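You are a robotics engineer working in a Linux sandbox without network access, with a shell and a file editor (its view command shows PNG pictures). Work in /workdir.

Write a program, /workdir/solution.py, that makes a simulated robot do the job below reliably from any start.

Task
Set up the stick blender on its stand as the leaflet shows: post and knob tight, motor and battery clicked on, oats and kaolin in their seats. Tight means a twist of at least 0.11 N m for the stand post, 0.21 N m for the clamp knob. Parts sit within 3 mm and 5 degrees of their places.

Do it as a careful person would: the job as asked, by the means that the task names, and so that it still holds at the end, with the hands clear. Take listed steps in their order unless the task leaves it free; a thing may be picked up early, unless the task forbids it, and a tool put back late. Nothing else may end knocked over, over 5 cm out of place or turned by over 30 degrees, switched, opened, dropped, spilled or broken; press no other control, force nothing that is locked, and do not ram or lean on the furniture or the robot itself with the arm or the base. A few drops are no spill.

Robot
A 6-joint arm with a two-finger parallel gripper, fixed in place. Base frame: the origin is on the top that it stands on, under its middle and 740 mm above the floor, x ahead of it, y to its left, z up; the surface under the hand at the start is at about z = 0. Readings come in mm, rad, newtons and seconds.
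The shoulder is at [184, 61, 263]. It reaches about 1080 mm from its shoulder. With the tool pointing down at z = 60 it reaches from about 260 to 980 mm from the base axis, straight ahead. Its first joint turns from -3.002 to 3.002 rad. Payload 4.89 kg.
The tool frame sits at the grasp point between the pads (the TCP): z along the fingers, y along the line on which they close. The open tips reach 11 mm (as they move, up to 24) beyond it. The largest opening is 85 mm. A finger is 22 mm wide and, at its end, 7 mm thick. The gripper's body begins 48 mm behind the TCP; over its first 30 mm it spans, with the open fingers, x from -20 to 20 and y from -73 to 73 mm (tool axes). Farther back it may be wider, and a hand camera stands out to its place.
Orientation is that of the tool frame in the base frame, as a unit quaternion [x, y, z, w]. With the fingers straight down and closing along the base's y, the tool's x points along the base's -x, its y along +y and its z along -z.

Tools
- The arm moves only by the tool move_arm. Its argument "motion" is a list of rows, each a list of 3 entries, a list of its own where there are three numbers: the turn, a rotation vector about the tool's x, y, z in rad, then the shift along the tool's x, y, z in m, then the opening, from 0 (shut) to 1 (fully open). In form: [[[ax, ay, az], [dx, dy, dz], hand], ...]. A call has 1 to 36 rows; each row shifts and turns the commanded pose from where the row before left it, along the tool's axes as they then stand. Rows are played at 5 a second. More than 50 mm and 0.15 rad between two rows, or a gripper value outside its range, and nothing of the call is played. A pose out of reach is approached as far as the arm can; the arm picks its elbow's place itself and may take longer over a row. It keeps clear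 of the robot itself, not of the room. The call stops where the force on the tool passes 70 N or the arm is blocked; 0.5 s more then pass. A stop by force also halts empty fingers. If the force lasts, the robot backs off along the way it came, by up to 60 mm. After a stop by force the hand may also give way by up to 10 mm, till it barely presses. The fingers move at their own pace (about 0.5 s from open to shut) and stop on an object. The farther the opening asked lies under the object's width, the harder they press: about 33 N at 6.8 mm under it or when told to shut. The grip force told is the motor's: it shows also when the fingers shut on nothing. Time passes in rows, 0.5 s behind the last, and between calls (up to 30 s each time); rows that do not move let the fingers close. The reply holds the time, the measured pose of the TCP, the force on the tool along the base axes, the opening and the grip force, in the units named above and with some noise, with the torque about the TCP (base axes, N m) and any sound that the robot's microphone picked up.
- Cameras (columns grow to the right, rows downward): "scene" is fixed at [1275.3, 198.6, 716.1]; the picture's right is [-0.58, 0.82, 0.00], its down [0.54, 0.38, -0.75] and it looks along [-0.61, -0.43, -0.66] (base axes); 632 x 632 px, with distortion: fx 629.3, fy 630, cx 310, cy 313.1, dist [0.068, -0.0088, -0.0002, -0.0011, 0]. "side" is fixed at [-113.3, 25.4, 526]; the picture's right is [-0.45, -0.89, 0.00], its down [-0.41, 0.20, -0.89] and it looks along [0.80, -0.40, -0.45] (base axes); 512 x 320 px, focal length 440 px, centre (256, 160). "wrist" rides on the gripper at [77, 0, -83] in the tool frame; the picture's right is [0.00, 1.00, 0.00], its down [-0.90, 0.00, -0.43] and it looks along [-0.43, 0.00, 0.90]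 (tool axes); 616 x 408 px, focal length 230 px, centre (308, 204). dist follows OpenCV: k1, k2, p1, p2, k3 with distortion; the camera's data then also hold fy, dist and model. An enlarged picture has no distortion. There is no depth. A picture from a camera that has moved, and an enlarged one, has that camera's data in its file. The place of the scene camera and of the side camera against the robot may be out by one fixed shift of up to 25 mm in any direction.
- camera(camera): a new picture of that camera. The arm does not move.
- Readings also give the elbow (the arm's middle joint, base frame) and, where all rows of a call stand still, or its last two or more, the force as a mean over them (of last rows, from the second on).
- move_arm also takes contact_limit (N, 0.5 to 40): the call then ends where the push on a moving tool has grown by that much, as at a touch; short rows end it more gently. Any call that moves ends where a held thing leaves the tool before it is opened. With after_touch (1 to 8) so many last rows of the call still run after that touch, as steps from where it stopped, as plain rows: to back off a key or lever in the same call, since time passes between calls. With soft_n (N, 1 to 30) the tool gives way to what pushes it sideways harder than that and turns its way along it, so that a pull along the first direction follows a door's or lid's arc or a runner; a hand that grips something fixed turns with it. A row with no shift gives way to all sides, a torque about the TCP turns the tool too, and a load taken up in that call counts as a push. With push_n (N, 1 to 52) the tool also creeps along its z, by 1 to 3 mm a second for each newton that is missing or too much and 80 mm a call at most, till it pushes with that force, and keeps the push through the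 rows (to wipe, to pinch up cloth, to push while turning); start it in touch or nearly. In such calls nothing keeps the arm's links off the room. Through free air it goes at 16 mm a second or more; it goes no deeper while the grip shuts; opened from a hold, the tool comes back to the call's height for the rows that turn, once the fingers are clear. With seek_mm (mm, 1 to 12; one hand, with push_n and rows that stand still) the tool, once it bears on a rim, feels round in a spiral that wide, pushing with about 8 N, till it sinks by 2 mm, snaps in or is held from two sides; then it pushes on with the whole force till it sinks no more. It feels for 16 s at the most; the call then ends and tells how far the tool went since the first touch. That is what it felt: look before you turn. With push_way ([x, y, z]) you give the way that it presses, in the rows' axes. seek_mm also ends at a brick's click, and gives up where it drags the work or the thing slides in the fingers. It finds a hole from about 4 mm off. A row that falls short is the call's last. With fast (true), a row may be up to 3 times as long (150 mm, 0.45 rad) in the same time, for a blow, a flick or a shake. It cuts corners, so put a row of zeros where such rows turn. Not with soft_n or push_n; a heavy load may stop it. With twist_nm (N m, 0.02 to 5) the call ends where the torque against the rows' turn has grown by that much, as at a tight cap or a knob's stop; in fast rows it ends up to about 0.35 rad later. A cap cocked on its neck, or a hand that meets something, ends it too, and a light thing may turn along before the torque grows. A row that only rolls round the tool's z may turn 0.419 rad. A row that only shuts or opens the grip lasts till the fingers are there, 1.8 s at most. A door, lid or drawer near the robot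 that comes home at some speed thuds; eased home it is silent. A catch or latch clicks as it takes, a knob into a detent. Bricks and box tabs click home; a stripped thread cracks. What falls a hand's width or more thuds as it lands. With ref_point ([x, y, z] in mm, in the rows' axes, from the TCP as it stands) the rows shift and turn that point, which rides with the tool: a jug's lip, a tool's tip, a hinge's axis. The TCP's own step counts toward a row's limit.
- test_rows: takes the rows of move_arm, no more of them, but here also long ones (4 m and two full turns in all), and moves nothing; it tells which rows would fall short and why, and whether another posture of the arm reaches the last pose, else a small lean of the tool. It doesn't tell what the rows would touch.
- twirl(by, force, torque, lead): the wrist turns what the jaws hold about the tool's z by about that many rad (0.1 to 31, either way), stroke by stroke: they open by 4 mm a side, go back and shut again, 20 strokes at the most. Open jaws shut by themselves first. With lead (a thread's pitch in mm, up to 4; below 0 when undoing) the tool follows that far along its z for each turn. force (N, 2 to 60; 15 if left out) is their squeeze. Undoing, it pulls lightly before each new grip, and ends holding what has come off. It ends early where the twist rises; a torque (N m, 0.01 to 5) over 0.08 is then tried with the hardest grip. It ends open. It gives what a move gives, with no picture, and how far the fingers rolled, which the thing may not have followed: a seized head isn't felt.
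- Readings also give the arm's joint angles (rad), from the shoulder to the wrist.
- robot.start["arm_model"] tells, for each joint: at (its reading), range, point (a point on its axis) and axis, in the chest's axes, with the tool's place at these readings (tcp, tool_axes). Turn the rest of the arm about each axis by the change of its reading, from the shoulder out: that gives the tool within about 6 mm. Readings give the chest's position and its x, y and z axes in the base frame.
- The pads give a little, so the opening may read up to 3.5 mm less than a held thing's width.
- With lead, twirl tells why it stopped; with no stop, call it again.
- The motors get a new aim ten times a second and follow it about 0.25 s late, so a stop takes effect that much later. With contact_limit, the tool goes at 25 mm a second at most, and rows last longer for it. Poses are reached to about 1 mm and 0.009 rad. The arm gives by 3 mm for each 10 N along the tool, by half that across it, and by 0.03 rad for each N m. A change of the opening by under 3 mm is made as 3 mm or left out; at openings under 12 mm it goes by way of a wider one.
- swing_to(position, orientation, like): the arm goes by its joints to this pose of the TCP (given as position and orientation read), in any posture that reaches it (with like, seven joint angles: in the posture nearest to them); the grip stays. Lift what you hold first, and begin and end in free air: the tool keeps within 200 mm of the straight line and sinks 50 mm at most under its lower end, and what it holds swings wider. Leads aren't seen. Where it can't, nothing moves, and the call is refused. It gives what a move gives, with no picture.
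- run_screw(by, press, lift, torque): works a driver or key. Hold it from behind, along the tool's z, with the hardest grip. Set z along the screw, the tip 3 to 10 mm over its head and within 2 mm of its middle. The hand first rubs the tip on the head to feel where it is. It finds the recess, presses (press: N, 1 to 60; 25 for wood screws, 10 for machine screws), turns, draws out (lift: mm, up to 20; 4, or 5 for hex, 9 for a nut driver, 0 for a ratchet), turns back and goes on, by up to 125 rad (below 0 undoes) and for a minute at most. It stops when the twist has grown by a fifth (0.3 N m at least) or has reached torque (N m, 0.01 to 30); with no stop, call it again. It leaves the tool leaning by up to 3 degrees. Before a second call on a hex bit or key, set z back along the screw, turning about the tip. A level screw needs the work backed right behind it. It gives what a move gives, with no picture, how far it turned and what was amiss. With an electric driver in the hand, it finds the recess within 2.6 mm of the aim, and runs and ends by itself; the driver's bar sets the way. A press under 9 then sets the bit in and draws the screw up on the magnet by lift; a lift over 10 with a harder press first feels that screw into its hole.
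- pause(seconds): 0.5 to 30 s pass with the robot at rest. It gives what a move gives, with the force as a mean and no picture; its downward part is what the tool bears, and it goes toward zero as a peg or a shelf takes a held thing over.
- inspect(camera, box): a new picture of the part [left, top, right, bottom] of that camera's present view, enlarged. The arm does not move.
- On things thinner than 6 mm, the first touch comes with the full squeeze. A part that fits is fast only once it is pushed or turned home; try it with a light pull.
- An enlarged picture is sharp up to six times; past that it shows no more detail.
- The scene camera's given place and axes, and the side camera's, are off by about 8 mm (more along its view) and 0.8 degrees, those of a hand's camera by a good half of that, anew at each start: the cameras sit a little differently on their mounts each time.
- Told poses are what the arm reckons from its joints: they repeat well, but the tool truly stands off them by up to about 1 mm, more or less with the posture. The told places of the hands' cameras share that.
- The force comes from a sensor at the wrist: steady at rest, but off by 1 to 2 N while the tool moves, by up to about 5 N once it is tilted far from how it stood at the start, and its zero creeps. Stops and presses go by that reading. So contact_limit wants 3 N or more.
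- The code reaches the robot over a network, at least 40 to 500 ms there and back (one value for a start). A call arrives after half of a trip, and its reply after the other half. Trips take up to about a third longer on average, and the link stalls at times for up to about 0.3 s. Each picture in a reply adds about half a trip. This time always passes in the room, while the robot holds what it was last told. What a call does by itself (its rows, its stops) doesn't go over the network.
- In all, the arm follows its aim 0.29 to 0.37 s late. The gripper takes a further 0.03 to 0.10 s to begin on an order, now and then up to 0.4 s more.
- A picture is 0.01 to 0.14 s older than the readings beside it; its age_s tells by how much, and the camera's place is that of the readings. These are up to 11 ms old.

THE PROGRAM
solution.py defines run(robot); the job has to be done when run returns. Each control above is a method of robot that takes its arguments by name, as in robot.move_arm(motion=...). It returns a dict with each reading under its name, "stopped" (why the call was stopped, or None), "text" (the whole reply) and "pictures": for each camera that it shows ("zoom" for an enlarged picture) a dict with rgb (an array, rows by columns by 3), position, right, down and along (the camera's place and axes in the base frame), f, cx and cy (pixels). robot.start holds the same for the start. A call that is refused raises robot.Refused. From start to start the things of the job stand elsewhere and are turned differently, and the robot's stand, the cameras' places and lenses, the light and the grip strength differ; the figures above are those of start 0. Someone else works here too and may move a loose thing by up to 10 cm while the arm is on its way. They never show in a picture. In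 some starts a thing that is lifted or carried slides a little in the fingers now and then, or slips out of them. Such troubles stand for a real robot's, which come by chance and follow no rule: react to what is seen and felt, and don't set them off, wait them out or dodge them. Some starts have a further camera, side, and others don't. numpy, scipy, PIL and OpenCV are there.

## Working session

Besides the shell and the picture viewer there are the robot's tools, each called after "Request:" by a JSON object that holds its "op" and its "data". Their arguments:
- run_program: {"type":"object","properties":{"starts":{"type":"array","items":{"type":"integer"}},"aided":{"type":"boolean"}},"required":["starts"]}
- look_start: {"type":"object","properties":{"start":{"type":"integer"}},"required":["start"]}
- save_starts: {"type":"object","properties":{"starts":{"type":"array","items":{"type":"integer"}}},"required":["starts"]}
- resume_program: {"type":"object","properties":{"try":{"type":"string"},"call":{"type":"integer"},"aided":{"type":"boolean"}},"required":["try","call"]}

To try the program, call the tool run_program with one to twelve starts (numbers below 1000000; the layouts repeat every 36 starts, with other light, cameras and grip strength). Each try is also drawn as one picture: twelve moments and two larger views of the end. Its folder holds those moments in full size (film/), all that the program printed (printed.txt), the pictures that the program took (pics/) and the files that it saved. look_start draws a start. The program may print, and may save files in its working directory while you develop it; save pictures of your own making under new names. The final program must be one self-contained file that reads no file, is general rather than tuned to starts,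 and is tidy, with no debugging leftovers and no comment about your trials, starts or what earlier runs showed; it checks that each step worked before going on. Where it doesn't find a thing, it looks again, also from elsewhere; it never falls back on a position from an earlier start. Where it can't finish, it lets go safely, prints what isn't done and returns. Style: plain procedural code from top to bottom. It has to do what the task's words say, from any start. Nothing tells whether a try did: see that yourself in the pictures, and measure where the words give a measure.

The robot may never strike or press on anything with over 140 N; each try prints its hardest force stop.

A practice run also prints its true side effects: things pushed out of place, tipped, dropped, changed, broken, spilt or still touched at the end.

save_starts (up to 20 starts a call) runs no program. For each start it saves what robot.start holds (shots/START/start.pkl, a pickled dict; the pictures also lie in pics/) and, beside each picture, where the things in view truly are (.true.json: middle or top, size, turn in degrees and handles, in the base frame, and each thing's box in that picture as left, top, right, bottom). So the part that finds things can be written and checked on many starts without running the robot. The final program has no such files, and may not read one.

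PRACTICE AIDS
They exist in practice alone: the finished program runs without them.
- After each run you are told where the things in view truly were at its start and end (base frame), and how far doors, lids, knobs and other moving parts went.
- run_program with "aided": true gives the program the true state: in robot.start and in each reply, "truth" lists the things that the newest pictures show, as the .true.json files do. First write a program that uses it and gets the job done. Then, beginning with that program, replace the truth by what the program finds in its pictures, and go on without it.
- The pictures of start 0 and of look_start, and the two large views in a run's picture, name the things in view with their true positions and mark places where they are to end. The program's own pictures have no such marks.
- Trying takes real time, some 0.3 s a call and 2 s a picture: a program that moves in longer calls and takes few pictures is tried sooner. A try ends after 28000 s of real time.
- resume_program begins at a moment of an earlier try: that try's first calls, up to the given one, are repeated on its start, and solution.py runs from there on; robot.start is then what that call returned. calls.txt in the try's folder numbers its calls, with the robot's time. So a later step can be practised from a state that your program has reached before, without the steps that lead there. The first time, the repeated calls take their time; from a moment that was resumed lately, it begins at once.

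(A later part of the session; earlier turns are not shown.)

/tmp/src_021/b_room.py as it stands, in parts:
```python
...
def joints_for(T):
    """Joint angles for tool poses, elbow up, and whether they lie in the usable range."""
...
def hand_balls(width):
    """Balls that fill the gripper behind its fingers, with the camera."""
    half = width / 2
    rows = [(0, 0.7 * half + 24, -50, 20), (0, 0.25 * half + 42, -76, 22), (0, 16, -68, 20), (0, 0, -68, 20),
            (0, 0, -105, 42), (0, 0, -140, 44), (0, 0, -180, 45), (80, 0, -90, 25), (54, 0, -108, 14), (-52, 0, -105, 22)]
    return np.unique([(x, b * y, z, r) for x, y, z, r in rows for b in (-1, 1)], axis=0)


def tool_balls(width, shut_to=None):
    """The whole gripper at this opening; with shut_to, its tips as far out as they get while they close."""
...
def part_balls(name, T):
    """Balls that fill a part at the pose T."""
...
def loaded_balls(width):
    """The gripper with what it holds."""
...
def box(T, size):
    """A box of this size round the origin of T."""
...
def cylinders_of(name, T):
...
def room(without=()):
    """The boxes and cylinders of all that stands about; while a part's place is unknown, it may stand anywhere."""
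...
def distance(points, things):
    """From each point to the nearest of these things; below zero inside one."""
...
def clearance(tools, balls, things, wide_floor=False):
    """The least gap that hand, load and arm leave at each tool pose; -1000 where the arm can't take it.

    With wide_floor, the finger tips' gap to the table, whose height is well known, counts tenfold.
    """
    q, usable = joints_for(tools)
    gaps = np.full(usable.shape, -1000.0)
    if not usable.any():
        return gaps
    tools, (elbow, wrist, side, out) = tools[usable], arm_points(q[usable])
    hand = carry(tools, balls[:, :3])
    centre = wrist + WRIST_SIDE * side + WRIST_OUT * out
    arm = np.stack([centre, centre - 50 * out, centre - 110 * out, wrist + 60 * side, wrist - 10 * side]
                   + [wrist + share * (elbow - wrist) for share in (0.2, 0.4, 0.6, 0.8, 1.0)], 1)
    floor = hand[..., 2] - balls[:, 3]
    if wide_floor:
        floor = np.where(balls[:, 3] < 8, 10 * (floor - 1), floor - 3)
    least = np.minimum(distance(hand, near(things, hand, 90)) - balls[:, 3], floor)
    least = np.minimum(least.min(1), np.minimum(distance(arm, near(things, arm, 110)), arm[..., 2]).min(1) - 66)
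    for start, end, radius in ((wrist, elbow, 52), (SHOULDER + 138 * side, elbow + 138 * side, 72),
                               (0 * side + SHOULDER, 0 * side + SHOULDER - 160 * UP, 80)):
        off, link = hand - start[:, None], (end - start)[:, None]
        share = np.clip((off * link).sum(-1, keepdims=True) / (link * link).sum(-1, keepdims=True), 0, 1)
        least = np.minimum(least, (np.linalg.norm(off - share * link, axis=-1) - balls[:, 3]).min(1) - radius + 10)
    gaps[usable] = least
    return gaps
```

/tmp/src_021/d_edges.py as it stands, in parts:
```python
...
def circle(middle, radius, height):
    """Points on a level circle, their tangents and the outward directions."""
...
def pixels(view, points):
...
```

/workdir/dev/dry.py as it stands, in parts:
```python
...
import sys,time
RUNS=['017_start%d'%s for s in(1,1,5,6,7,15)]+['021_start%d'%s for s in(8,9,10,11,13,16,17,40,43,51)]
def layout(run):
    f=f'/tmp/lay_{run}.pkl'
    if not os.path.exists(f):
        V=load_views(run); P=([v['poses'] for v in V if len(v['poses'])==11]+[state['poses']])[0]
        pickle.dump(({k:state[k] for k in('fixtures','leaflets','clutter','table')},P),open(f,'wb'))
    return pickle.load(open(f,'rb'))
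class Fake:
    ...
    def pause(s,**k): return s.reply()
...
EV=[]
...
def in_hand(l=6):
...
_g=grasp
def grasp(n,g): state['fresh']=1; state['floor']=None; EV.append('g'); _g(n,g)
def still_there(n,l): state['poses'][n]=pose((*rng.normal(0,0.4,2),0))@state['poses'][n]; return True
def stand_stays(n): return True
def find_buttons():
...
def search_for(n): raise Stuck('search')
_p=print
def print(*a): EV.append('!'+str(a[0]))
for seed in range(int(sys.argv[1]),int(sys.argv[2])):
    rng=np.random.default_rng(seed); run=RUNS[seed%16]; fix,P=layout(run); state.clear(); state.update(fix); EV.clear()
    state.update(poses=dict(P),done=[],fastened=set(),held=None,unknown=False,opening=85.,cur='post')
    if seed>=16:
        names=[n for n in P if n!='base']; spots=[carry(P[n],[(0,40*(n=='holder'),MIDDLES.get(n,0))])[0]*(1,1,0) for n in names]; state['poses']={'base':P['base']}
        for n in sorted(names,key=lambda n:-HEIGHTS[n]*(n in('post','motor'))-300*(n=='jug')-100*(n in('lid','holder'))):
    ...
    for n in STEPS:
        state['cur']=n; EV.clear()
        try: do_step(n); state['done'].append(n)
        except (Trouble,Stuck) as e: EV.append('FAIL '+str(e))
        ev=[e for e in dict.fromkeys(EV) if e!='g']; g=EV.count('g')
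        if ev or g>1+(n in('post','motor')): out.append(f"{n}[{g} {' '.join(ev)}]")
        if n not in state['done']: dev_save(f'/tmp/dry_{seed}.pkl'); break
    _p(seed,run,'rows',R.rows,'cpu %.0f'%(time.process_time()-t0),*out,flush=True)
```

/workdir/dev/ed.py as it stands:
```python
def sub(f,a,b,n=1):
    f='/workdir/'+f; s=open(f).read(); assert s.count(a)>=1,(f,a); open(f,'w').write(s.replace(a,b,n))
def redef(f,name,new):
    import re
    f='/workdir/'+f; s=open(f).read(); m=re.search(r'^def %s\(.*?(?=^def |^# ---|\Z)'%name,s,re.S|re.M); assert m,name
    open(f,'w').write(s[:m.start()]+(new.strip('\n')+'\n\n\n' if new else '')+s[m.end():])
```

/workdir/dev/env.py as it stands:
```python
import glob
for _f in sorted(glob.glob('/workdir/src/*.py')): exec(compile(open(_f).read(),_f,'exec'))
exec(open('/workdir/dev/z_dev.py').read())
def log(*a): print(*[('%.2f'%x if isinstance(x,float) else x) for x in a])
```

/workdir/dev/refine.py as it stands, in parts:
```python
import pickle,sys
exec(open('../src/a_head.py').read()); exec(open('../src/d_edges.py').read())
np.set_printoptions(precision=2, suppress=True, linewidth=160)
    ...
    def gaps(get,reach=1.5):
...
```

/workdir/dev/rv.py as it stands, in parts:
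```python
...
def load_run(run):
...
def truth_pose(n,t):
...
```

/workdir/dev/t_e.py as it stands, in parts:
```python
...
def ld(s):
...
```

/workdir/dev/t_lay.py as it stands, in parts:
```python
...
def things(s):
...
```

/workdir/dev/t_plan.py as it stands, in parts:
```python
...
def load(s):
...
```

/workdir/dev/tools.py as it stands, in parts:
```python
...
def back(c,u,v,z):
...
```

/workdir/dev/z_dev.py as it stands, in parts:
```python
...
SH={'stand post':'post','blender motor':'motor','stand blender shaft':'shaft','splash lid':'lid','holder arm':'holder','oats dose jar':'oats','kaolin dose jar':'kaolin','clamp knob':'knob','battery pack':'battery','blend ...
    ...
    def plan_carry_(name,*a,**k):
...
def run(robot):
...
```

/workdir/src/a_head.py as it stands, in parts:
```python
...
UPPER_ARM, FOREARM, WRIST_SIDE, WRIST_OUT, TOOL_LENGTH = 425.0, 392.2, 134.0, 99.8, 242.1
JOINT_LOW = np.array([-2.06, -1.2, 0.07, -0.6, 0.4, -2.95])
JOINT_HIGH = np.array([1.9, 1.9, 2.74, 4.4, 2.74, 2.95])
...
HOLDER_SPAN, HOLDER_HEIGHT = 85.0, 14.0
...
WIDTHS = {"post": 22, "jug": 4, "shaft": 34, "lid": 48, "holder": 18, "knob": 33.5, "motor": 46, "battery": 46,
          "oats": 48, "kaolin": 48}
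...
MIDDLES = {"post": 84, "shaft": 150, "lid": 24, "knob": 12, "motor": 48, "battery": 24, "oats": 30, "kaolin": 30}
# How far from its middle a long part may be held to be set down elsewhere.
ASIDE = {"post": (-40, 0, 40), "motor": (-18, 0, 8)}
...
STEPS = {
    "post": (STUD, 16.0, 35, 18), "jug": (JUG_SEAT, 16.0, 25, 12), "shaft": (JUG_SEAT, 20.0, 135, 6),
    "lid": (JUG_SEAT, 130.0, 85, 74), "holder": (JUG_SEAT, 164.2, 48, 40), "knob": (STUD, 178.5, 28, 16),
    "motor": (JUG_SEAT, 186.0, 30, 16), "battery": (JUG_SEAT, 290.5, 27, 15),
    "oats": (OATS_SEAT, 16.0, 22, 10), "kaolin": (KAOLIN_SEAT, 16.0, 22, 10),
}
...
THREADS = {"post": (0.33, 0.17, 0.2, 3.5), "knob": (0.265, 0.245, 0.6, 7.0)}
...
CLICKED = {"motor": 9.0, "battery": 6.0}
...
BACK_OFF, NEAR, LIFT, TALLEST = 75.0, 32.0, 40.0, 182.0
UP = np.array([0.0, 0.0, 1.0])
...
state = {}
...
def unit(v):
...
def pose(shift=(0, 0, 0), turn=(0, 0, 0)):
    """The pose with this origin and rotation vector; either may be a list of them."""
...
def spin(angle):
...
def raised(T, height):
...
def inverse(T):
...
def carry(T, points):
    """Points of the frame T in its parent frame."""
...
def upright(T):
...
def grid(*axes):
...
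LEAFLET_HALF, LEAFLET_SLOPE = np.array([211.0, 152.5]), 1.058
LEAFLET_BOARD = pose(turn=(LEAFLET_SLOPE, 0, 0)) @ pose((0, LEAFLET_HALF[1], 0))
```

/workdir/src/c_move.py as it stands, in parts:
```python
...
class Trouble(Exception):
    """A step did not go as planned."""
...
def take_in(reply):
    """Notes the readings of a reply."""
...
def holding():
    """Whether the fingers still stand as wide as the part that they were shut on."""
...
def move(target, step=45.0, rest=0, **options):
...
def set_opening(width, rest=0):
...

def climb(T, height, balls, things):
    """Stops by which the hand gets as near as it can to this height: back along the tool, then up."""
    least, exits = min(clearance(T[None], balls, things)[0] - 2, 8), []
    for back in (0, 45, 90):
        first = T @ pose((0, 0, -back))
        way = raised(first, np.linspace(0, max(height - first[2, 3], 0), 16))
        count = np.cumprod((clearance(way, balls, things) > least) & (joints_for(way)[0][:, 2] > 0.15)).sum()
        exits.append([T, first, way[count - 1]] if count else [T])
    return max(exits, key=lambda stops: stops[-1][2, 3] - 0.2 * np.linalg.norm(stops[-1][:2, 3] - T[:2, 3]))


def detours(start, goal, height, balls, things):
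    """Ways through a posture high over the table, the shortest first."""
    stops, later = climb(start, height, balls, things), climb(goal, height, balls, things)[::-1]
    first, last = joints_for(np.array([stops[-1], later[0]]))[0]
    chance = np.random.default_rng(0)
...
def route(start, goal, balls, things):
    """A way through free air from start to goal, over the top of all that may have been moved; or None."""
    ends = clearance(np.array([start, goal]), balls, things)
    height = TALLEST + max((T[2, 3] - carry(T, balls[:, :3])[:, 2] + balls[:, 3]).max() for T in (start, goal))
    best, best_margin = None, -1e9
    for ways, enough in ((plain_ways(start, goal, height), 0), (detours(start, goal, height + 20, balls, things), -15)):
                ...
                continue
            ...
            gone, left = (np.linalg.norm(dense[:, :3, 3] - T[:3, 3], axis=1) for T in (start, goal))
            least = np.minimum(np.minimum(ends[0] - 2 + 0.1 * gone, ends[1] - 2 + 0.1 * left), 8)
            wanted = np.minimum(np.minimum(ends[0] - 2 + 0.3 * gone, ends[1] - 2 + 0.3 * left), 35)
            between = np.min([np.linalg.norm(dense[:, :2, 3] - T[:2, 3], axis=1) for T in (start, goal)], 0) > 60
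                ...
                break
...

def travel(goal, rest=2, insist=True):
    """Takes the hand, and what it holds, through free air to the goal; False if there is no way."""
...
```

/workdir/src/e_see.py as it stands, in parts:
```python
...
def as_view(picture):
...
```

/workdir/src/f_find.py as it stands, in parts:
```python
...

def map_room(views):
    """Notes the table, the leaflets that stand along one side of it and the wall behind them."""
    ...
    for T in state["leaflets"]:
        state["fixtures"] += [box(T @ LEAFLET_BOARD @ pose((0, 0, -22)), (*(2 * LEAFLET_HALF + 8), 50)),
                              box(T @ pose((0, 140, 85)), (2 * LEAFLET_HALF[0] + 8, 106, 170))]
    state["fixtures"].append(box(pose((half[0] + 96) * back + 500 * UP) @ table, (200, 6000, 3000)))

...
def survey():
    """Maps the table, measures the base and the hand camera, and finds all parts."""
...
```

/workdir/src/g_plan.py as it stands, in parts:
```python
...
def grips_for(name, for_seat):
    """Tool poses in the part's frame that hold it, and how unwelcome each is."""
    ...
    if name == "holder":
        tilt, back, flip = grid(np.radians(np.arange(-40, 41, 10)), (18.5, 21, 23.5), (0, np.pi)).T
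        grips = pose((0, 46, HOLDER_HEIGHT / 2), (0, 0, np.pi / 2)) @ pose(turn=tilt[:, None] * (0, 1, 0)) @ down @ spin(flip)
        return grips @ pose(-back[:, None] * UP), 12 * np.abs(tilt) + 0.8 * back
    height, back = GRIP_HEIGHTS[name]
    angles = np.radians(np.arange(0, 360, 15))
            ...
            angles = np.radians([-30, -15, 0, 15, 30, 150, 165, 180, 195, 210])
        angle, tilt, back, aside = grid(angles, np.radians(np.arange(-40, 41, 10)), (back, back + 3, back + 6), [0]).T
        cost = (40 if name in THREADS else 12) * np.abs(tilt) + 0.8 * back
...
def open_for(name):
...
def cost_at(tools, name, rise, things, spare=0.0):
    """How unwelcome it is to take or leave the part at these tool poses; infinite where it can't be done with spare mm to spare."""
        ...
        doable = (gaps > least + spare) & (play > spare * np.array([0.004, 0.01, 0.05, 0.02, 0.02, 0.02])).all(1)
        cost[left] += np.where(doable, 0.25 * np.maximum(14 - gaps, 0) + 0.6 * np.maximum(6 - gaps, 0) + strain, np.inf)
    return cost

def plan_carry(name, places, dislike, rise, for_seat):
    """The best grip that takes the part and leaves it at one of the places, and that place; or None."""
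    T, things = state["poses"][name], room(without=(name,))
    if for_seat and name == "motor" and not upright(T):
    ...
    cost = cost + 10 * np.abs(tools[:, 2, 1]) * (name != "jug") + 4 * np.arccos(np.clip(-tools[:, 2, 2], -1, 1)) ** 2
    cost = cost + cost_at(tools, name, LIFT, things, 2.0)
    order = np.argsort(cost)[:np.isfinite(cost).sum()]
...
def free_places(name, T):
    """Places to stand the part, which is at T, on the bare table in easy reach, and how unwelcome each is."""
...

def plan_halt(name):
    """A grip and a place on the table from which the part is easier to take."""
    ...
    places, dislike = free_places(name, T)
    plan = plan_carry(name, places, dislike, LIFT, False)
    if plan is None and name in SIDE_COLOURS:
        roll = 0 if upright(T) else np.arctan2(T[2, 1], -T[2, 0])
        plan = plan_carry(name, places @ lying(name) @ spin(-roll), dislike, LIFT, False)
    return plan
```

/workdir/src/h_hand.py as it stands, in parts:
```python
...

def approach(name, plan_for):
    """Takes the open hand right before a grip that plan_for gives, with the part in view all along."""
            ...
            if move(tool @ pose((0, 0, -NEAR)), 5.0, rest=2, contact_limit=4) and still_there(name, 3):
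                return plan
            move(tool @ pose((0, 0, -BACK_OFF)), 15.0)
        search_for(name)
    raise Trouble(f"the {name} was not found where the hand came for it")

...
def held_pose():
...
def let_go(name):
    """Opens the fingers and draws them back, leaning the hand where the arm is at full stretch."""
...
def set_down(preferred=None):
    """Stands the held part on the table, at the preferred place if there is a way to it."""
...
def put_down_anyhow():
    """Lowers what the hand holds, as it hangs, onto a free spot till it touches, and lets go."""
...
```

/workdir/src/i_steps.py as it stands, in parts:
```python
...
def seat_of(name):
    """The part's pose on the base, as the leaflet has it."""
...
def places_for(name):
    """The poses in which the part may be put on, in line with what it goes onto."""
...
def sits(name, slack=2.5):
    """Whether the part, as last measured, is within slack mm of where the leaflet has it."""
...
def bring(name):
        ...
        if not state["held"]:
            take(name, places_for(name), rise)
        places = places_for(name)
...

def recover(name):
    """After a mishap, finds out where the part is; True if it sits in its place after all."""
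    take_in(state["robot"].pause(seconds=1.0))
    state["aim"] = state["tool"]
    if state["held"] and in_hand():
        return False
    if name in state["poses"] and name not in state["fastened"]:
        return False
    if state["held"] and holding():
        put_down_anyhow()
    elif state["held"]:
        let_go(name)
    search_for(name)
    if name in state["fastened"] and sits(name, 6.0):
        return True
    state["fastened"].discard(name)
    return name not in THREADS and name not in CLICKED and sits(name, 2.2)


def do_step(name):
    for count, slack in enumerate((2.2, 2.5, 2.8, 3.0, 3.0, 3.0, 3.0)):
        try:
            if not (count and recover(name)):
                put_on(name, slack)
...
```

View /tmp/m.png

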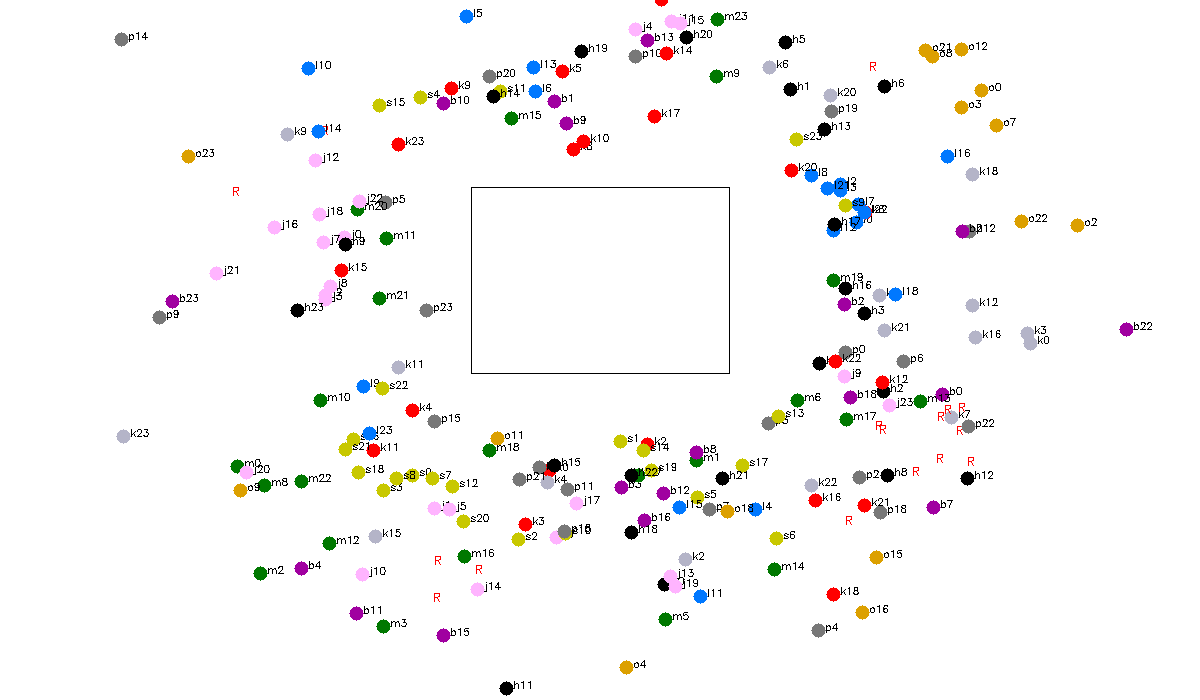

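```bash
cd /workdir; cat > /tmp/e3.py <<'E'
exec(open('/workdir/dev/ed.py').read())
sub('src/f_find.py','''        state["fixtures"] += [box(T @ LEAFLET_BOARD @ pose((0, 0, -22)), (*(2 * LEAFLET_HALF + 8), 50)),
                              box(T @ pose((0, 140, 85)), (2 * LEAFLET_HALF[0] + 8, 106, 170))]
''','''        state["fixtures"] += leaflet_boxes(T)
''')
sub('src/f_find.py','''def map_room(''','''def leaflet_boxes(T):
    """Boxes round a leaflet's board, its prop and the sheet that they stand on."""
    return [box(T @ LEAFLET_BOARD @ pose((0, 0, -8)), (*(2 * LEAFLET_HALF + 10), 24)), box(T @ pose((0, 130, 72)), (270, 116, 144)),
            box(T @ pose((0, 95, 0)), (2 * LEAFLET_HALF[0], 190, 6))]


def map_room(''')
sub('src/g_plan.py','''        tilt, back, flip = grid(np.radians(np.arange(-40, 41, 10)), (18.5, 21, 23.5), (0, np.pi)).T
        grips = pose((0, 46, HOLDER_HEIGHT / 2), (0, 0, np.pi / 2)) @ pose(turn=tilt[:, None] * (0, 1, 0)) @ down @ spin(flip)
        return grips @ pose(-back[:, None] * UP), 12 * np.abs(tilt) + 0.8 * back
''','''        tilt, back, flip, aside = grid(np.radians(np.arange(-40, 41, 10)), (19, 21, 23.5, 26), (0, np.pi), (-5, 0, 8)).T
        grips = pose((0, 46, HOLDER_HEIGHT / 2) + aside[:, None] * (0, 1, 0), (0, 0, np.pi / 2)) @ pose(turn=tilt[:, None] * (0, 1, 0))
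        return grips @ down @ spin(flip) @ pose(-back[:, None] * UP), 12 * np.abs(tilt) + 0.8 * back + 0.5 * np.abs(aside)
''')
sub('dev/dry.py','''RUNS=['017_start%d'%s for s in(1,1,5,6,7,15)]+['021_start%d'%s for s in(8,9,10,11,13,16,17,40,43,51)]
''','''RUNS=['017_start%d'%s for s in(1,5,6)]+['021_start%d'%s for s in(8,9,10,11,13,16,17,40,43,51)]+['014_start%d'%s for s in(20,38,54,57,84,95)]+['016_start0','016_start3']
exec(open('/workdir/dev/t_lay.py').read().split("if __name__")[0].split('\\n',1)[1])
''')
sub('dev/dry.py','''    if not os.path.exists(f):
''','''    if not os.path.exists(f) and run[:3] in('014','016'):
        s=int(run[9:])%36; P={SH[n]:truth_pose(SH[n],[*t['centre'],t['yaw'],t['tilt']]) for n,t in things(s).items() if n in SH}
        if run[:3]=='014':
            vs=pickle.load(open(f'/workdir/runs/{run}/survey.pkl','rb'))[0]; state.clear(); map_room(vs); state['clutter']=[]
        else: load_run(run); state['leaflets']=state['leaflets'][:2]
        pickle.dump(({k:state[k] for k in('fixtures','leaflets','clutter','table')},P),open(f,'wb'))
    if not os.path.exists(f):
''')
sub('dev/dry.py',"RUNS[seed%16]; fix,P=layout(run); state.clear(); state.update(fix);","RUNS[seed%21]; fix,P=layout(run); state.clear(); state.update(fix); state['fixtures']=sum(map(leaflet_boxes,fix['leaflets']),[])+fix['fixtures'][-1:];")
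sub('dev/dry.py',"if seed>=16:","if seed>=21:")
sub('dev/dry.py',"_p(seed,run,'rows',R.rows,'cpu %.0f'%(time.process_time()-t0),*out,flush=True)","_p(seed,'L%d'%(int(run[9:])%36),*out,end='; ',flush=True)")
sub('dev/dry.py',"EV.append('!'+str(a[0]))","EV.append('!'+str(a[0]).replace('; trying again','').replace('there is ',''))")
sub('dev/dry.py',"EV.append('FAIL '+str(e))","EV.append('FAIL')")
sub('dev/dry.py',"for seed in range(int(sys.argv[1]),int(sys.argv[2])):","for seed in (eval(sys.argv[1]) if __name__=='__main__' else ()):")
E
python3 /tmp/e3.py; cat > dev/dry2.sh <<'E'
#!/bin/bash
cd /workdir; export OMP_NUM_THREADS=1
timeout 570 python3 dev/dry.py "list($1)[::2]" > /tmp/d1.txt 2>&1 & timeout 570 python3 dev/dry.py "list($1)[1::2]" > /tmp/d2.txt 2>&1; wait; cat /tmp/d1.txt /tmp/d2.txt | cut -c1-3000
E
chmod +x dev/dry2.sh; dev/dry2.sh "range(21)"
```

```text
0 L1 jug[2 ]; 2 L6; 4 L9; 6 L11 post[2 D]; 8 L16 jug[2 ] motor[2 D]; 10 L4 post[2 D] motor[2 D]; 12 L15 lid[1 D] motor[1 D !no room to put the motor down FAIL]; Traceback (most recent call last):
  File "/workdir/dev/dry.py", line 65, in <module>
    rng=np.random.default_rng(seed); run=RUNS[seed%21]; fix,P=layout(run); state.clear(); state.update(fix); state['fixtures']=sum(map(leaflet_boxes,fix['leaflets']),[])+fix['fixtures'][-1:]; EV.clear()
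                                                              ~~~~~~^^^^^
  File "/workdir/dev/dry.py", line 11, in layout
    vs=pickle.load(open(f'/workdir/runs/{run}/survey.pkl','rb'))[0]; state.clear(); map_room(vs); state['clutter']=[]
                                                                                    ~~~~~~~~^^^^
  File "/workdir/src/f_find.py", line 180, in map_room
    state["leaflets"] = [fit("leaflet", T, views, T, (20, 20, 0, 0, 0, 0.1), search, blur=8.0)[0] for T in found]
                         ~~~^^^^^^^^^^^^^^^^^^^^^^^^^^^^^^^^^^^^^^^^^^^^^^^^^^^^^^^^^^^^^^^^^^
  File "/workdir/src/d_edges.py", line 214, in fit
    points, tangents = visible_lines(name, T, view)
                       ~~~~~~~~~~~~~^^^^^^^^^^^^^^^
  File "/workdir/src/d_edges.py", line 173, in visible_lines
    keep = in_picture(view, pixels(view, placed)) & ~hidden(view, placed, name)
           ~~~~~~~~~~^^^^^^^^^^^^^^^^^^^^^^^^^^^^
  File "/workdir/src/d_edges.py", line 126, in in_picture
    height, width = view["lab"].shape[:2]
                    ~~~~^^^^^^^
KeyError: 'lab'
1 L5; 3 L8 knob[1 D] motor[3 ]; 5 L10 motor[2 D]; 7 L13; 9 L17; 11 L7 jug[2 ] knob[0 !no way to take the knob FAIL]; Traceback (most recent call last):
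  File "/workdir/dev/dry.py", line 65, in <module>
    rng=np.random.default_rng(seed); run=RUNS[seed%21]; fix,P=layout(run); state.clear(); state.update(fix); state['fixtures']=sum(map(leaflet_boxes,fix['leaflets']),[])+fix['fixtures'][-1:]; EV.clear()
                                                              ~~~~~~^^^^^
  File "/workdir/dev/dry.py", line 11, in layout
    vs=pickle.load(open(f'/workdir/runs/{run}/survey.pkl','rb'))[0]; state.clear(); map_room(vs); state['clutter']=[]
                                                                                    ~~~~~~~~^^^^
  File "/workdir/src/f_find.py", line 180, in map_room
    state["leaflets"] = [fit("leaflet", T, views, T, (20, 20, 0, 0, 0, 0.1), search, blur=8.0)[0] for T in found]
                         ~~~^^^^^^^^^^^^^^^^^^^^^^^^^^^^^^^^^^^^^^^^^^^^^^^^^^^^^^^^^^^^^^^^^^
  File "/workdir/src/d_edges.py", line 214, in fit
    points, tangents = visible_lines(name, T, view)
                       ~~~~~~~~~~~~~^^^^^^^^^^^^^^^
  File "/workdir/src/d_edges.py", line 173, in visible_lines
    keep = in_picture(view, pixels(view, placed)) & ~hidden(view, placed, name)
           ~~~~~~~~~~^^^^^^^^^^^^^^^^^^^^^^^^^^^^
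  File "/workdir/src/d_edges.py", line 126, in in_picture
    height, width = view["lab"].shape[:2]
                    ~~~~^^^^^^^
KeyError: 'lab'
```

```bash
cd /workdir; python3 - <<'E'
exec(open('/workdir/dev/ed.py').read())
sub('dev/dry.py',"state.clear(); map_room(vs);","[v.update(lab=cv2.GaussianBlur(cv2.cvtColor(np.float32(v['rgb'])/255,cv2.COLOR_RGB2Lab),(0,0),0.8)) for v in vs]; state.clear(); state.update(poses={},clutter=[],unknown=False); map_room(vs);")
E
cat > dev/t_f.py <<'E'
exec(open('/workdir/dev/t_e.py').read().split('for s in sys')[0])
def why(T,balls,things):
    q,ok=joints_for(T)
    if not ok: return 'joints '+str(q)
    g=[clearance(T[None],balls,([b],[]),True)[0] for b in things[0]]+[clearance(T[None],balls,([],things[1]),True)[0]]; k=int(np.argmin(g))
    h=(distance(carry(T,balls[:,:3]),([things[0][k]],[]) if k<len(things[0]) else ([],things[1]))-balls[:,3]); return 'box%d/%d gap %.0f hand %.0f ball %s q %s'%(k,len(things[0]),g[k],h.min(),balls[h.argmin()],q)
if __name__=='__main__':
    n=ld(11); T=state['poses'][n]; th=room(without=(n,)); balls=tool_balls(open_for(n),WIDTHS[n])
    for fs in (True,False):
        g,c=grips_for(n,fs); tools=T@g; gaps=clearance(tools,balls,th,True); print(np.isfinite(cost_at(tools,n,LIFT,th,2.)).sum())
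        for k in np.argsort(-gaps)[:2]: print(tools[k][:3,2],why(tools[k],balls,th),'| back',why(tools[k]@pose((0,0,-75)),balls,th)[:28],'| up',why(raised(tools[k],40),balls,th)[:28])
    n=ld(12); name,held=state['held']; places,dis=free_places(name,held_pose()); cost=cost_at(places@inverse(held),name,LIFT,room())+dis; print(np.isfinite(cost).sum(),len(cost))
    balls=loaded_balls(46); th=room(); st=state['tool']
    for k in np.argsort(cost)[:2]:
        goal=raised(places[k],LIFT)@inverse(held); print(goal[:3,3],why(goal,balls,th)); print([x[:3,3] for x in climb(goal,300,balls,th)])
    print([x[:3,3] for x in climb(st,300,balls,th)])
    for h in (0,20,40,60,100): print(h,why(raised(st,h),balls,th))
E
python3 dev/t_f.py
```

```text
0
[-0.   -0.64 -0.77] box2/13 gap -6 hand -6 ball [   0.    0. -140.   44.] q [-0.85  1.13  1.24  2.94  2.01  0.59] | back box2/13 gap -24 hand -24 bal | up box2/13 gap -11 hand -11 bal
[-0.   -0.64 -0.77] box2/13 gap -6 hand -6 ball [   0.    0. -140.   44.] q [-0.85  1.13  1.24  2.94  2.01 -2.55] | back box2/13 gap -24 hand -24 bal | up box2/13 gap -11 hand -11 bal
0
[-0.   -0.71 -0.71] box2/13 gap -6 hand -6 ball [   0.    0. -140.   44.] q [-0.84  1.17  1.25  3.06  2.06  0.57] | back box2/13 gap -23 hand -23 bal | up box2/13 gap -12 hand -12 bal
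[-0.   -0.71 -0.71] box2/13 gap -6 hand -6 ball [   0.    0. -140.   44.] q [-0.84  1.17  1.25  3.06  2.06 -2.58] | back box2/13 gap -23 hand -23 bal | up box2/13 gap -12 hand -12 bal
15 72
[ 483.05 -528.89   93.22] box0/10 gap 37 hand 335 ball [  0.    47.75 -76.    22.  ] q [-0.83  0.96  1.81  3.55  2.4  -2.5 ]
[array([ 483.05, -528.89,   93.22]), array([ 483.05, -528.89,   93.22]), array([ 483.05, -528.89,  300.  ])]
[ 491.81 -628.1    93.22] box10/10 gap 36 hand 56 ball [   0.    0. -140.   44.] q [-1.39  1.15  0.83  1.18  0.76  0.61]
[array([ 491.81, -628.1 ,   93.22]), array([ 491.81, -628.1 ,   93.22]), array([ 491.81, -628.1 ,  300.  ])]
[array([ 402.43, -679.67,   73.04]), array([ 364.68, -711.4 ,  148.32]), array([ 364.68, -711.4 ,  300.  ])]
0 box10/10 gap 12 hand 12 ball [  0.    47.75 -76.    22.  ] q [-1.43  0.98  1.09  1.74  1.09 -1.72]
20 box10/10 gap 8 hand 8 ball [  0.    47.75 -76.    22.  ] q [-1.43  0.96  1.09  1.71  1.09 -1.72]
40 box10/10 gap 7 hand 7 ball [  0.    47.75 -76.    22.  ] q [-1.43  0.93  1.08  1.68  1.09 -1.72]
60 box10/10 gap 8 hand 8 ball [  0.    47.75 -76.    22.  ] q [-1.43  0.91  1.06  1.64  1.09 -1.72]
100 box10/10 gap 27 hand 27 ball [  0.   40.1 -50.   20. ] q [-1.43  0.87  1.03  1.57  1.09 -1.72]
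```

```bash
cd /workdir; cat > /tmp/v.py <<'E'
exec(open('/workdir/dev/t_f.py').read().split('if __name__')[0])
n=ld(11); T=state['poses'][n]; th=room(without=(n,)); balls=tool_balls(open_for(n),WIDTHS[n])
print([(inverse(b[0])[:3,3].round().tolist()) for b in th[0]])
g,c=grips_for(n,False); tools=T@g
for z in [(0.13,-.48,-.87),(0.25,-.43,-.87),(0.18,-.68,-.71),(0.35,-.61,-.71),(0.22,-.84,-.5),(.43,-.75,-.5)]:
    I=np.flatnonzero(tools[:,:3,2]@unit(np.array(z))>0.997); gaps=clearance(tools[I],balls,th,True); k=I[gaps.argmax()]; print(z,why(tools[k],balls,th),tools[k][:3,3])
E
python3 /tmp/v.py
```

```text
[[30.0, -25.0, 60.0], [-85.0, -160.0, 500.0], [901.0, -558.0, 129.0], [900.0, -607.0, 72.0], [901.0, -572.0, 0.0], [182.0, -504.0, 129.0], [182.0, -552.0, 72.0], [182.0, -517.0, 0.0], [-170.0, -581.0, 129.0], [-175.0, -629.0, 72.0], [-171.0, -594.0, 0.0], [275.0, -792.0, 500.0], [810.0, -333.0, 12.0]]
(0.13, -0.48, -0.87) box5/13 gap -17 hand 180 ball [   0.    0. -180.   45.] q [-0.92  1.08  1.26  2.84  1.76 -2.8 ] [ 646.36 -630.67   24.99]
(0.25, -0.43, -0.87) box5/13 gap -47 hand 158 ball [   0.    0. -180.   45.] q [-0.97  1.08  1.3   2.9   1.61  0.07] [ 645.3  -632.72   22.39]
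(0.18, -0.68, -0.71) box5/13 gap -21 hand 170 ball [   0.    0. -180.   45.] q [-0.9   1.15  1.34  3.23  1.86 -2.84] [ 645.55 -627.67   22.61]
(0.35, -0.61, -0.71) box5/13 gap -63 hand 139 ball [   0.    0. -180.   45.] q [-0.96  1.14  1.39  3.31  1.63  0.06] [ 645.12 -632.4    18.36]
(0.22, -0.84, -0.5) box13/13 gap -63 hand 91 ball [   0.    0. -180.   45.] q [-0.87  1.26  1.33  3.6   1.95 -2.91] [ 644.26 -622.86   21.  ]
(0.43, -0.75, -0.5) box5/13 gap -51 hand 124 ball [   0.    0. -180.   45.] q [-0.96  1.26  1.38  3.68  1.65  0.04] [ 644.4  -631.17   16.5 ]
```

```bash
cd /workdir; cat > /tmp/e4.py <<'E'
exec(open('/workdir/dev/ed.py').read())
sub('src/b_room.py','''    arm = np.stack([centre, centre - 50 * out, centre - 110 * out, wrist + 60 * side, wrist - 10 * side]
                   + [wrist + share * (elbow - wrist) for share in (0.2, 0.4, 0.6, 0.8, 1.0)], 1)
''','''    arm = np.stack([centre + far * tools[:, :3, 2] for far in (-20, 20)] + [centre - far * out for far in (40, 80, 120)]
                   + [wrist + far * side for far in (-15, 30, 75)]
                   + [wrist + 7 * side + share * (elbow - wrist) for share in np.linspace(0.1, 1, 10)], 1)
''')
sub('src/b_room.py','arm[..., 2]).min(1) - 66)','arm[..., 2] - 15).min(1) - ARM_RADIUS)')
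sub('src/a_head.py','''JOINT_LOW =''','''ARM_RADIUS = 46.0
JOINT_LOW =''')
sub('src/g_plan.py','grid(angles, np.radians(np.arange(-40, 41, 10)), (back,','grid(angles, np.radians(TILTS), (back,')
sub('src/a_head.py','''# How far from its middle''','''TILTS = (-40, -30, -20, -15, -10, -5, 0, 5, 10, 15, 20, 30, 40)
# How far from its middle''')
sub('src/g_plan.py','0.25 * np.maximum(14 - gaps, 0) + 0.6','0.2 * np.maximum(20 - gaps, 0) + 0.6')
redef('src/c_move.py','climb','''
def climb(T, height, balls, things):
    """Stops by which the hand gets as near as it can to this height: back along the tool, then up, on a slant if need be."""
    here, exits = clearance(T[None], balls, things)[0], [(0.0, [T])]
    for back, (east, north) in itertools.product((0, 45, 90), grid((0, -0.35, 0.35), (0, -0.35, 0.35))):
        first = T @ pose((0, 0, -back))
        rises = np.linspace(0, max(height - first[2, 3], 1), 20)
        way = np.concatenate([T @ pose(np.linspace(0, -back, 6)[:, None] * UP), pose(rises[:, None] * (east, north, 1)) @ first])
        gaps = clearance(way, balls, things)
        count = np.cumprod((gaps > min(here - 2, 6)) & (joints_for(way)[0][:, 2] > 0.15)).sum()
        if count > 6:
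            exits.append((way[count - 1, 2, 3] + 2 * np.minimum(gaps[:count], 40).mean() - 0.1 * back - 20 * np.hypot(east, north),
                          [T, first, way[count - 1]]))
    return max(exits, key=lambda choice: choice[0])[1]
''')
sub('src/c_move.py','ends[1] - 2 + 0.1 * left), 8)','ends[1] - 2 + 0.1 * left), 6)')
sub('src/c_move.py','ends[1] - 2 + 0.3 * left), 35)','ends[1] - 2 + 0.3 * left), 42)')
E
python3 /tmp/e4.py; dev/dry2.sh "range(21)"
```

```text
0 L1 jug[2 ]; 2 L6; 4 L9; 6 L11 post[2 D]; 8 L16 jug[2 ] motor[2 D]; 10 L4 post[2 D] motor[2 D]; 12 L15 lid[1 D] motor[2 D] oats[1 D]; 14 L2 post[3 ]; 16 L21 post[2 D] motor[3 D]; 18 L23 jug[2 ] motor[2 D] oats[1 D]; 20 L3 motor[3 ]; 1 L5 motor[2 D]; 3 L8 motor[3 ]; 5 L10 knob[1 D] motor[2 D] oats[1 D]; 7 L13; 9 L17; 11 L7 jug[2 ] knob[0 !no way to take the knob FAIL]; 13 L20 motor[3 ]; 15 L18 motor[2 D]; 17 L12 motor[3 ] oats[1 D]; 19 L0; 
```

```bash
cd /workdir; cat > /tmp/v.py <<'E'
exec(open('/workdir/dev/t_f.py').read().split('if __name__')[0])
n=ld(11); T=state['poses'][n]; th=room(without=(n,)); balls=tool_balls(open_for(n),WIDTHS[n])
g,c=grips_for(n,True); tools=T@g
G=np.array([clearance(x,balls,th,True) for x in (tools,tools@pose((0,0,-25)),tools@pose((0,0,-75)),raised(tools,40))])
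for k in np.argsort(-G.min(0))[:4]: print(tools[k][:3,2],G[:,k],why(tools[k],balls,th)[:60],'|',why(tools[k]@pose((0,0,-75)),balls,th)[:60])
E
python3 /tmp/v.py; python3 - <<'E'
exec(open('/workdir/dev/ed.py').read())
sub('dev/dry.py',"_p=print\n","_p=print\n_pc=plan_carry\ndef plan_carry(n,pl,*a):\n    p=_pc(n,pl,*a)\n    if os.environ.get('V')==n: _p(n,'seat' if a[-1] else 'halt',state['poses'][n][:3,3].round(),'up' if upright(state['poses'][n]) else 'lying',None if p is None else ((state['poses'][n]@p[0])[:3,2],p[1][:3,3].round(),upright(p[1]),(p[1]@p[0])[:3,2]))\n    return p\n")
E
V=motor python3 dev/dry.py "[3,20]" | sed -E 's/array|np\.//g; s/ +/ /g'
```

```text
[ 0.08 -0.04 -1.  ] [-4.12 -3.03 -0.87 -4.12] box11/13 gap -4 hand -4 ball [  0.   -48.06 -76.    22.  ] q | box11/13 gap -1 hand -1 ball [  0.   -48.06 -76.    22.  ] q
[ 0.08 -0.04 -1.  ] [-4.25 -3.16 -1.   -4.25] box11/13 gap -4 hand -4 ball [  0.   -48.06 -76.    22.  ] q | box11/13 gap -1 hand -1 ball [  0.   -48.06 -76.    22.  ] q
[ 0.08 -0.04 -1.  ] [-4.33 -3.25 -1.08 -4.33] box11/13 gap -4 hand -4 ball [ 80.   0. -90.  25.] q [-0.99  | box11/13 gap -1 hand -1 ball [ 80.   0. -90.  25.] q [-1.   
[ 0.08 -0.04 -1.  ] [-4.37 -3.29 -1.13 -4.37] box11/13 gap -4 hand -4 ball [  0.   -48.06 -76.    22.  ] q | box11/13 gap -1 hand -1 ball [  0.   -48.06 -76.    22.  ] q
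motor seat [1011. -38. 23.] lying None
motor halt [1011. -38. 23.] lying None
motor halt [1011. -38. 23.] lying (([ 0.34, -0.36, -0.87]), ([752., -40., 23.]), False_, ([ 0.5 , 0. , -0.87]))
motor seat [752. -40. 23.] lying None
motor halt [752. -40. 23.] lying (([-0.5 , 0. , -0.87]), ([780., -40., 0.]), True_, ([ 0.87, 0. , -0.5 ]))
motor seat [780. -40. 0.] up (([ 0., 0., -1.]), ([ 805., -243., 186.]), True_, ([-0., -0., -1.]))
3 L8 motor[3 ]; motor seat [871. -53. 23.] lying None
motor halt [871. -53. 23.] lying None
motor halt [871. -53. 23.] lying (([ 0., -0., -1.]), ([778., -56., 23.]), False_, ([-0., 0., -1.]))
motor seat [778. -56. 23.] lying None
motor halt [778. -56. 23.] lying (([-0.32, 0.44, -0.84]), ([820., -80., 0.]), True_, ([ 0.84, -0.22, -0.5 ]))
motor seat [820. -80. 0.] up (([ 0., -0., -1.]), ([ 760., -330., 186.]), True_, ([ 0., 0., -1.]))
20 L3 motor[3 ]; 
```

```bash
cd /workdir; cat > /tmp/v.py <<'E'
exec(open('/workdir/dev/rv.py').read())
ims=[]; C=[]
for s in range(24):
    st=pickle.load(open(f'/workdir/shots/{s}/start.pkl','rb')); T=pose(st['position'],Rotation.from_quat(st['orientation']).as_rotvec())
    for cam in('scene','side'):
        p=st['pictures'].get(cam)
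        if p is None: continue
        v=as_view(p); c=carry(T,[(0,0,-110)]); u=pixels(v,c)[0]; h,w=v['rgb'].shape[:2]
        if 50<u[0]<w-50 and 50<u[1]<h-60: C.append((abs(unit(c[0]-v['at'])@T[:3,1]),s,cam,v,T,u,np.linalg.norm(c[0]-v['at'])))
C.sort(key=lambda c:-c[0])
for a,s,cam,v,T,u,d in C[:3]:
    z=d/v['f']/0.75; im=cv2.warpAffine(v['rgb'][:,:,::-1],np.array([[z,0,200-z*u[0]],[0,z,220-z*u[1]]]),(400,440),flags=cv2.INTER_CUBIC); print(s,cam,round(a,2))
    B=hand_balls(85)
    for b,p in zip(B,pixels(v,carry(T,B[:,:3]))): cv2.circle(im,(int(200+z*(p[0]-u[0])),int(220+z*(p[1]-u[1]))),int(b[3]/0.75),(0,0,255),1)
    ims.append(im)
cv2.imwrite('/tmp/m.png',np.hstack(ims))
E
python3 /tmp/v.py
```

```text
7 side 0.77
5 side 0.62
19 side 0.61
```

View /tmp/m.png

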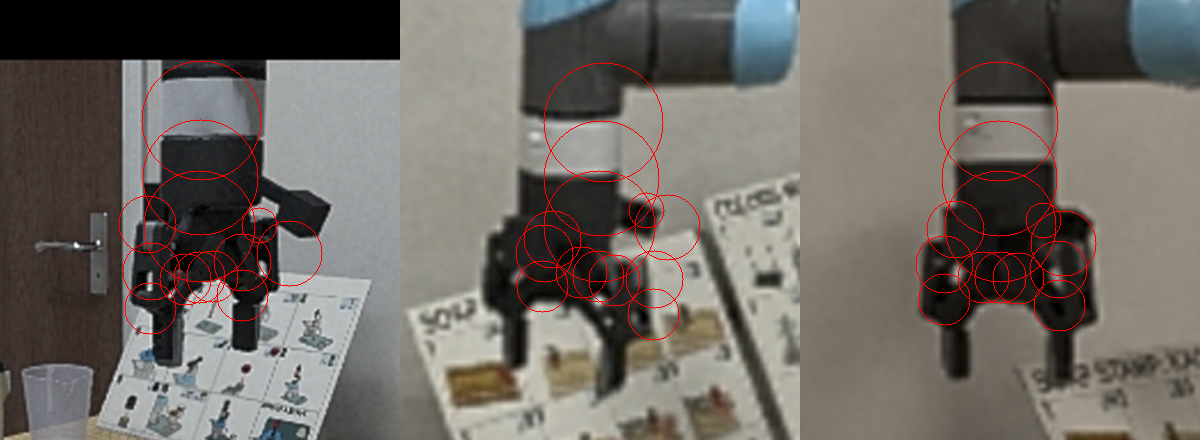

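```bash
cd /workdir; cat > /tmp/e5.py <<'E'
exec(open('/workdir/dev/ed.py').read())
sub('src/b_room.py','(-52, 0, -105, 22)]','(-43, 0, -108, 18)]')
sub('src/g_plan.py','def plan_carry(name, places, dislike, rise, for_seat):','def plan_carry(name, places, dislike, rise, for_seat, spare=2.0, without=()):')
sub('src/g_plan.py','T, things = state["poses"][name], room(without=(name,))','T, things = state["poses"][name], room(without=(name, *without))')
sub('src/g_plan.py','cost_at(tools, name, LIFT, things, 2.0)','cost_at(tools, name, LIFT, things, spare)')
sub('src/g_plan.py','def plan_halt(name):','def plan_halt(name, spare=2.0, without=()):')
sub('src/g_plan.py','plan_carry(name, places, dislike, LIFT, False)','plan_carry(name, places, dislike, LIFT, False, spare, without)')
sub('src/g_plan.py','spin(-roll), dislike, LIFT, False)','spin(-roll), dislike, LIFT, False, spare, without)')
sub('src/g_plan.py','''    return plan


# ----''','''    return plan


# ----''') if 0 else None
s=open('/workdir/src/g_plan.py').read().rstrip('\n')+'''


def plan_take(name):
    """What to do to get the part: which part to take, its grip, and the place to set it down if it can't go straight on."""
    T, places, rise = state["poses"][name], places_for(name), STEPS[name][2]
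    loose = [other for other in STEPS if other != name and other not in state["done"] and other in state["poses"]]
    gaps = {other: distance(part_balls(name, T)[:, :3], ([], cylinders_of(other, state["poses"][other]))).min() for other in loose}
    for spare in (2.0, -2.0):
        plan = plan_carry(name, places, np.zeros(len(places)), rise, True, spare)
        if plan:
            return name, plan[0], None
        plan = plan_halt(name, spare)
        if plan:
            return name, *plan
        neighbours = sorted((other for other in loose if gaps[other] < 130), key=gaps.get)
        for other, without in [(other, [other]) for other in neighbours] + [(other, neighbours) for other in neighbours]:
            plan = plan_halt(name, spare, without) and plan_halt(other, spare)
            if plan:
                return other, *plan
    raise Trouble(f"there is no way to take the {name}")


'''
open('/workdir/src/g_plan.py','w').write(s)
redef('src/h_hand.py','approach','''
def approach(name, grip):
    """Takes the open hand right before the grip, with the part in view all along; False if the part has moved."""
    before = cost_at((state["poses"][name] @ grip)[None], name, LIFT, room(without=(name,)))[0]
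    set_opening(open_for(name))
    travel(state["poses"][name] @ grip @ pose((0, 0, -BACK_OFF)), rest=3)
    if still_there(name, 12):
        tool = state["poses"][name] @ grip
        if not np.isfinite(cost_at(tool[None], name, LIFT, room(without=(name,)), 0.0 if np.isfinite(before) else -4.0)[0]):
            return False
        move(tool @ pose((0, 0, -BACK_OFF)))
        if move(tool @ pose((0, 0, -NEAR)), 5.0, rest=2, contact_limit=4) and still_there(name, 3):
            return True
        move(tool @ pose((0, 0, -BACK_OFF)), 15.0)
    search_for(name)
    return False
''')
redef('src/h_hand.py','take','''
def take(name):
    """Takes the part with a grip that suits its seat; sets it, or what is in the way, down elsewhere first if need be."""
    for _ in range(9):
        if name == "motor" and upright(state["poses"][name]):
            find_buttons()
        part, grip, halt = plan_take(name)
        if approach(part, grip):
            grasp(part, grip)
            if halt is None:
                return
            set_down(halt)
    raise Trouble(f"the {name} could not be taken")
''')
sub('src/i_steps.py','take(name, places_for(name), rise)','take(name)')
redef('src/i_steps.py','recover','''
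def recover(name):
    """After a mishap, finds out where the parts are; True if the named one sits in its place after all."""
    take_in(state["robot"].pause(seconds=1.0))
    state["aim"] = state["tool"]
    lost = [part for part in STEPS if part not in state["poses"]] + [name] * (name in state["fastened"])
    if state["held"]:
        part = state["held"][0]
        if in_hand():
            lost.remove(part)
            if part != name:
                set_down()
        elif holding():
            put_down_anyhow()
        else:
            let_go(part)
    for part in dict.fromkeys(lost):
        search_for(part)
    if name in state["fastened"] and sits(name, 6.0):
        return True
    state["fastened"].discard(name)
    return name in lost and name not in THREADS and name not in CLICKED and sits(name, 2.2)
''')
sub('dev/dry.py',"_pc=plan_carry\ndef plan_carry(n,pl,*a):","_pc=plan_carry\ndef plan_carry_(n,pl,*a):")
sub('dev/dry.py',"def grasp(n,g): state['fresh']=1;","def grasp(n,g):\n    if n!=state['step']: EV.append('moved '+n)\n    state['cur']=n; state['fresh']=1;")
sub('dev/dry.py',"state['cur']=n; EV.clear()","state['cur']=state['step']=n; EV.clear()")
sub('dev/dry.py',"if e!='g']","if e not in('g','D')]")
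sub('dev/dry.py',"_p(seed,'L%d'%(int(run[9:])%36),*out,end='; ',flush=True)","_p(*([seed,'L%d'%(int(run[9:])%36),*out] if out else ['.']),end='; ',flush=True)")
E
python3 /tmp/e5.py; dev/dry2.sh "[11,12]+list(range(21,63))"
```

```text
11 L7 jug[2 ] knob[0 !no way to take the knob FAIL]; .; .; .; 27 L11 post[3 ] motor[3 ]; .; .; 33 L15 shaft[2 ] motor[63 !the motor could not be taken FAIL]; .; 37 L21 post[3 ]; .; .; .; 45 L8 post[3 ]; .; .; .; .; .; .; 32 L7 post[3 ] motor[3 ] battery[0 !no way to take the battery FAIL]; .; .; .; .; 42 L1 motor[3 ]; 44 L6 motor[3 ]; 46 L9 motor[3 ]; 48 L11 holder[2 ]; .; 52 L4 motor[3 ]; 54 L15 jug[2 ]; .; .; 
```

```bash
cd /workdir; cat > /tmp/v.py <<'E'
exec(open('/workdir/dev/t_f.py').read().split('if __name__')[0])
for s in (11,32):
  n=ld(s); T=state['poses'][n]; th=room(without=(n,)); balls=tool_balls(open_for(n),WIDTHS[n]); print(n,T[:3,3])
  g,c=grips_for(n,True); tools=T@g
  G=np.array([clearance(x,balls,th,True) for x in (tools,tools@pose((0,0,-25)),tools@pose((0,0,-75)),raised(tools,40))])
  for k in np.argsort(-G.min(0))[:3]: print(tools[k][:3,2],G[:,k],why(tools[k],balls,th)[:60],'|',why(tools[k]@pose((0,0,-75)),balls,th)[:60])
n=ld(33); T=state['poses'][n]; print(T[:3,3],upright(T),plan_take(n)[2][:3,3],seat_of(n)[:3,3])
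g,c=grips_for(n,True); tools=seat_of(n)@g; print(np.isfinite(cost_at(tools,n,30,room(without=(n,)),2.)).sum(),np.isfinite(cost_at(T@g,n,40,room(without=(n,)),2.)).sum(),len(g))
E
python3 /tmp/v.py
```

```text
knob [ 648.3  -637.92    0.  ]
[ 0.08 -0.04 -1.  ] [-4.12 -3.03 -0.87 -4.12] box11/13 gap -4 hand -4 ball [  0.   -48.06 -76.    22.  ] q | box11/13 gap -1 hand -1 ball [  0.   -48.06 -76.    22.  ] q
[ 0.08 -0.04 -1.  ] [-4.25 -3.16 -1.   -4.25] box11/13 gap -4 hand -4 ball [  0.   -48.06 -76.    22.  ] q | box11/13 gap -1 hand -1 ball [  0.   -48.06 -76.    22.  ] q
[ 0.08 -0.04 -1.  ] [-4.33 -3.25 -1.08 -4.33] box11/13 gap -4 hand -4 ball [ 80.   0. -90.  25.] q [-0.99  | box11/13 gap -1 hand -1 ball [ 80.   0. -90.  25.] q [-1.   
battery [ 649.97 -616.55    0.  ]
[ 0.08 -0.04 -1.  ] [-0.37 -1.95 -0.83 -3.91] box2/13 gap -0 hand -0 ball [  0.   -49.62 -76.    22.  ] q  | box2/13 gap -1 hand -1 ball [  54.    0. -108.   14.] q [-0.
[ 0.08 -0.04 -1.  ] [ 0.34 -2.18  0.74 -4.14] box2/13 gap 0 hand 0 ball [  0.   -49.62 -76.    22.  ] q [- | box2/13 gap 1 hand 1 ball [  54.    0. -108.   14.] q [-0.98
[ 0.08 -0.04 -1.  ] [ 0.34 -2.18 -3.29 -4.14] box2/13 gap 0 hand 0 ball [  0.    49.62 -76.    22.  ] q [- | box2/13 gap -3 hand -3 ball [ -43.    0. -108.   18.] q [-0.
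[  44.   -581.57   23.  ] False [  44.   -581.57   23.  ] [ 259.91 -576.18  186.  ]
351 0 390
```

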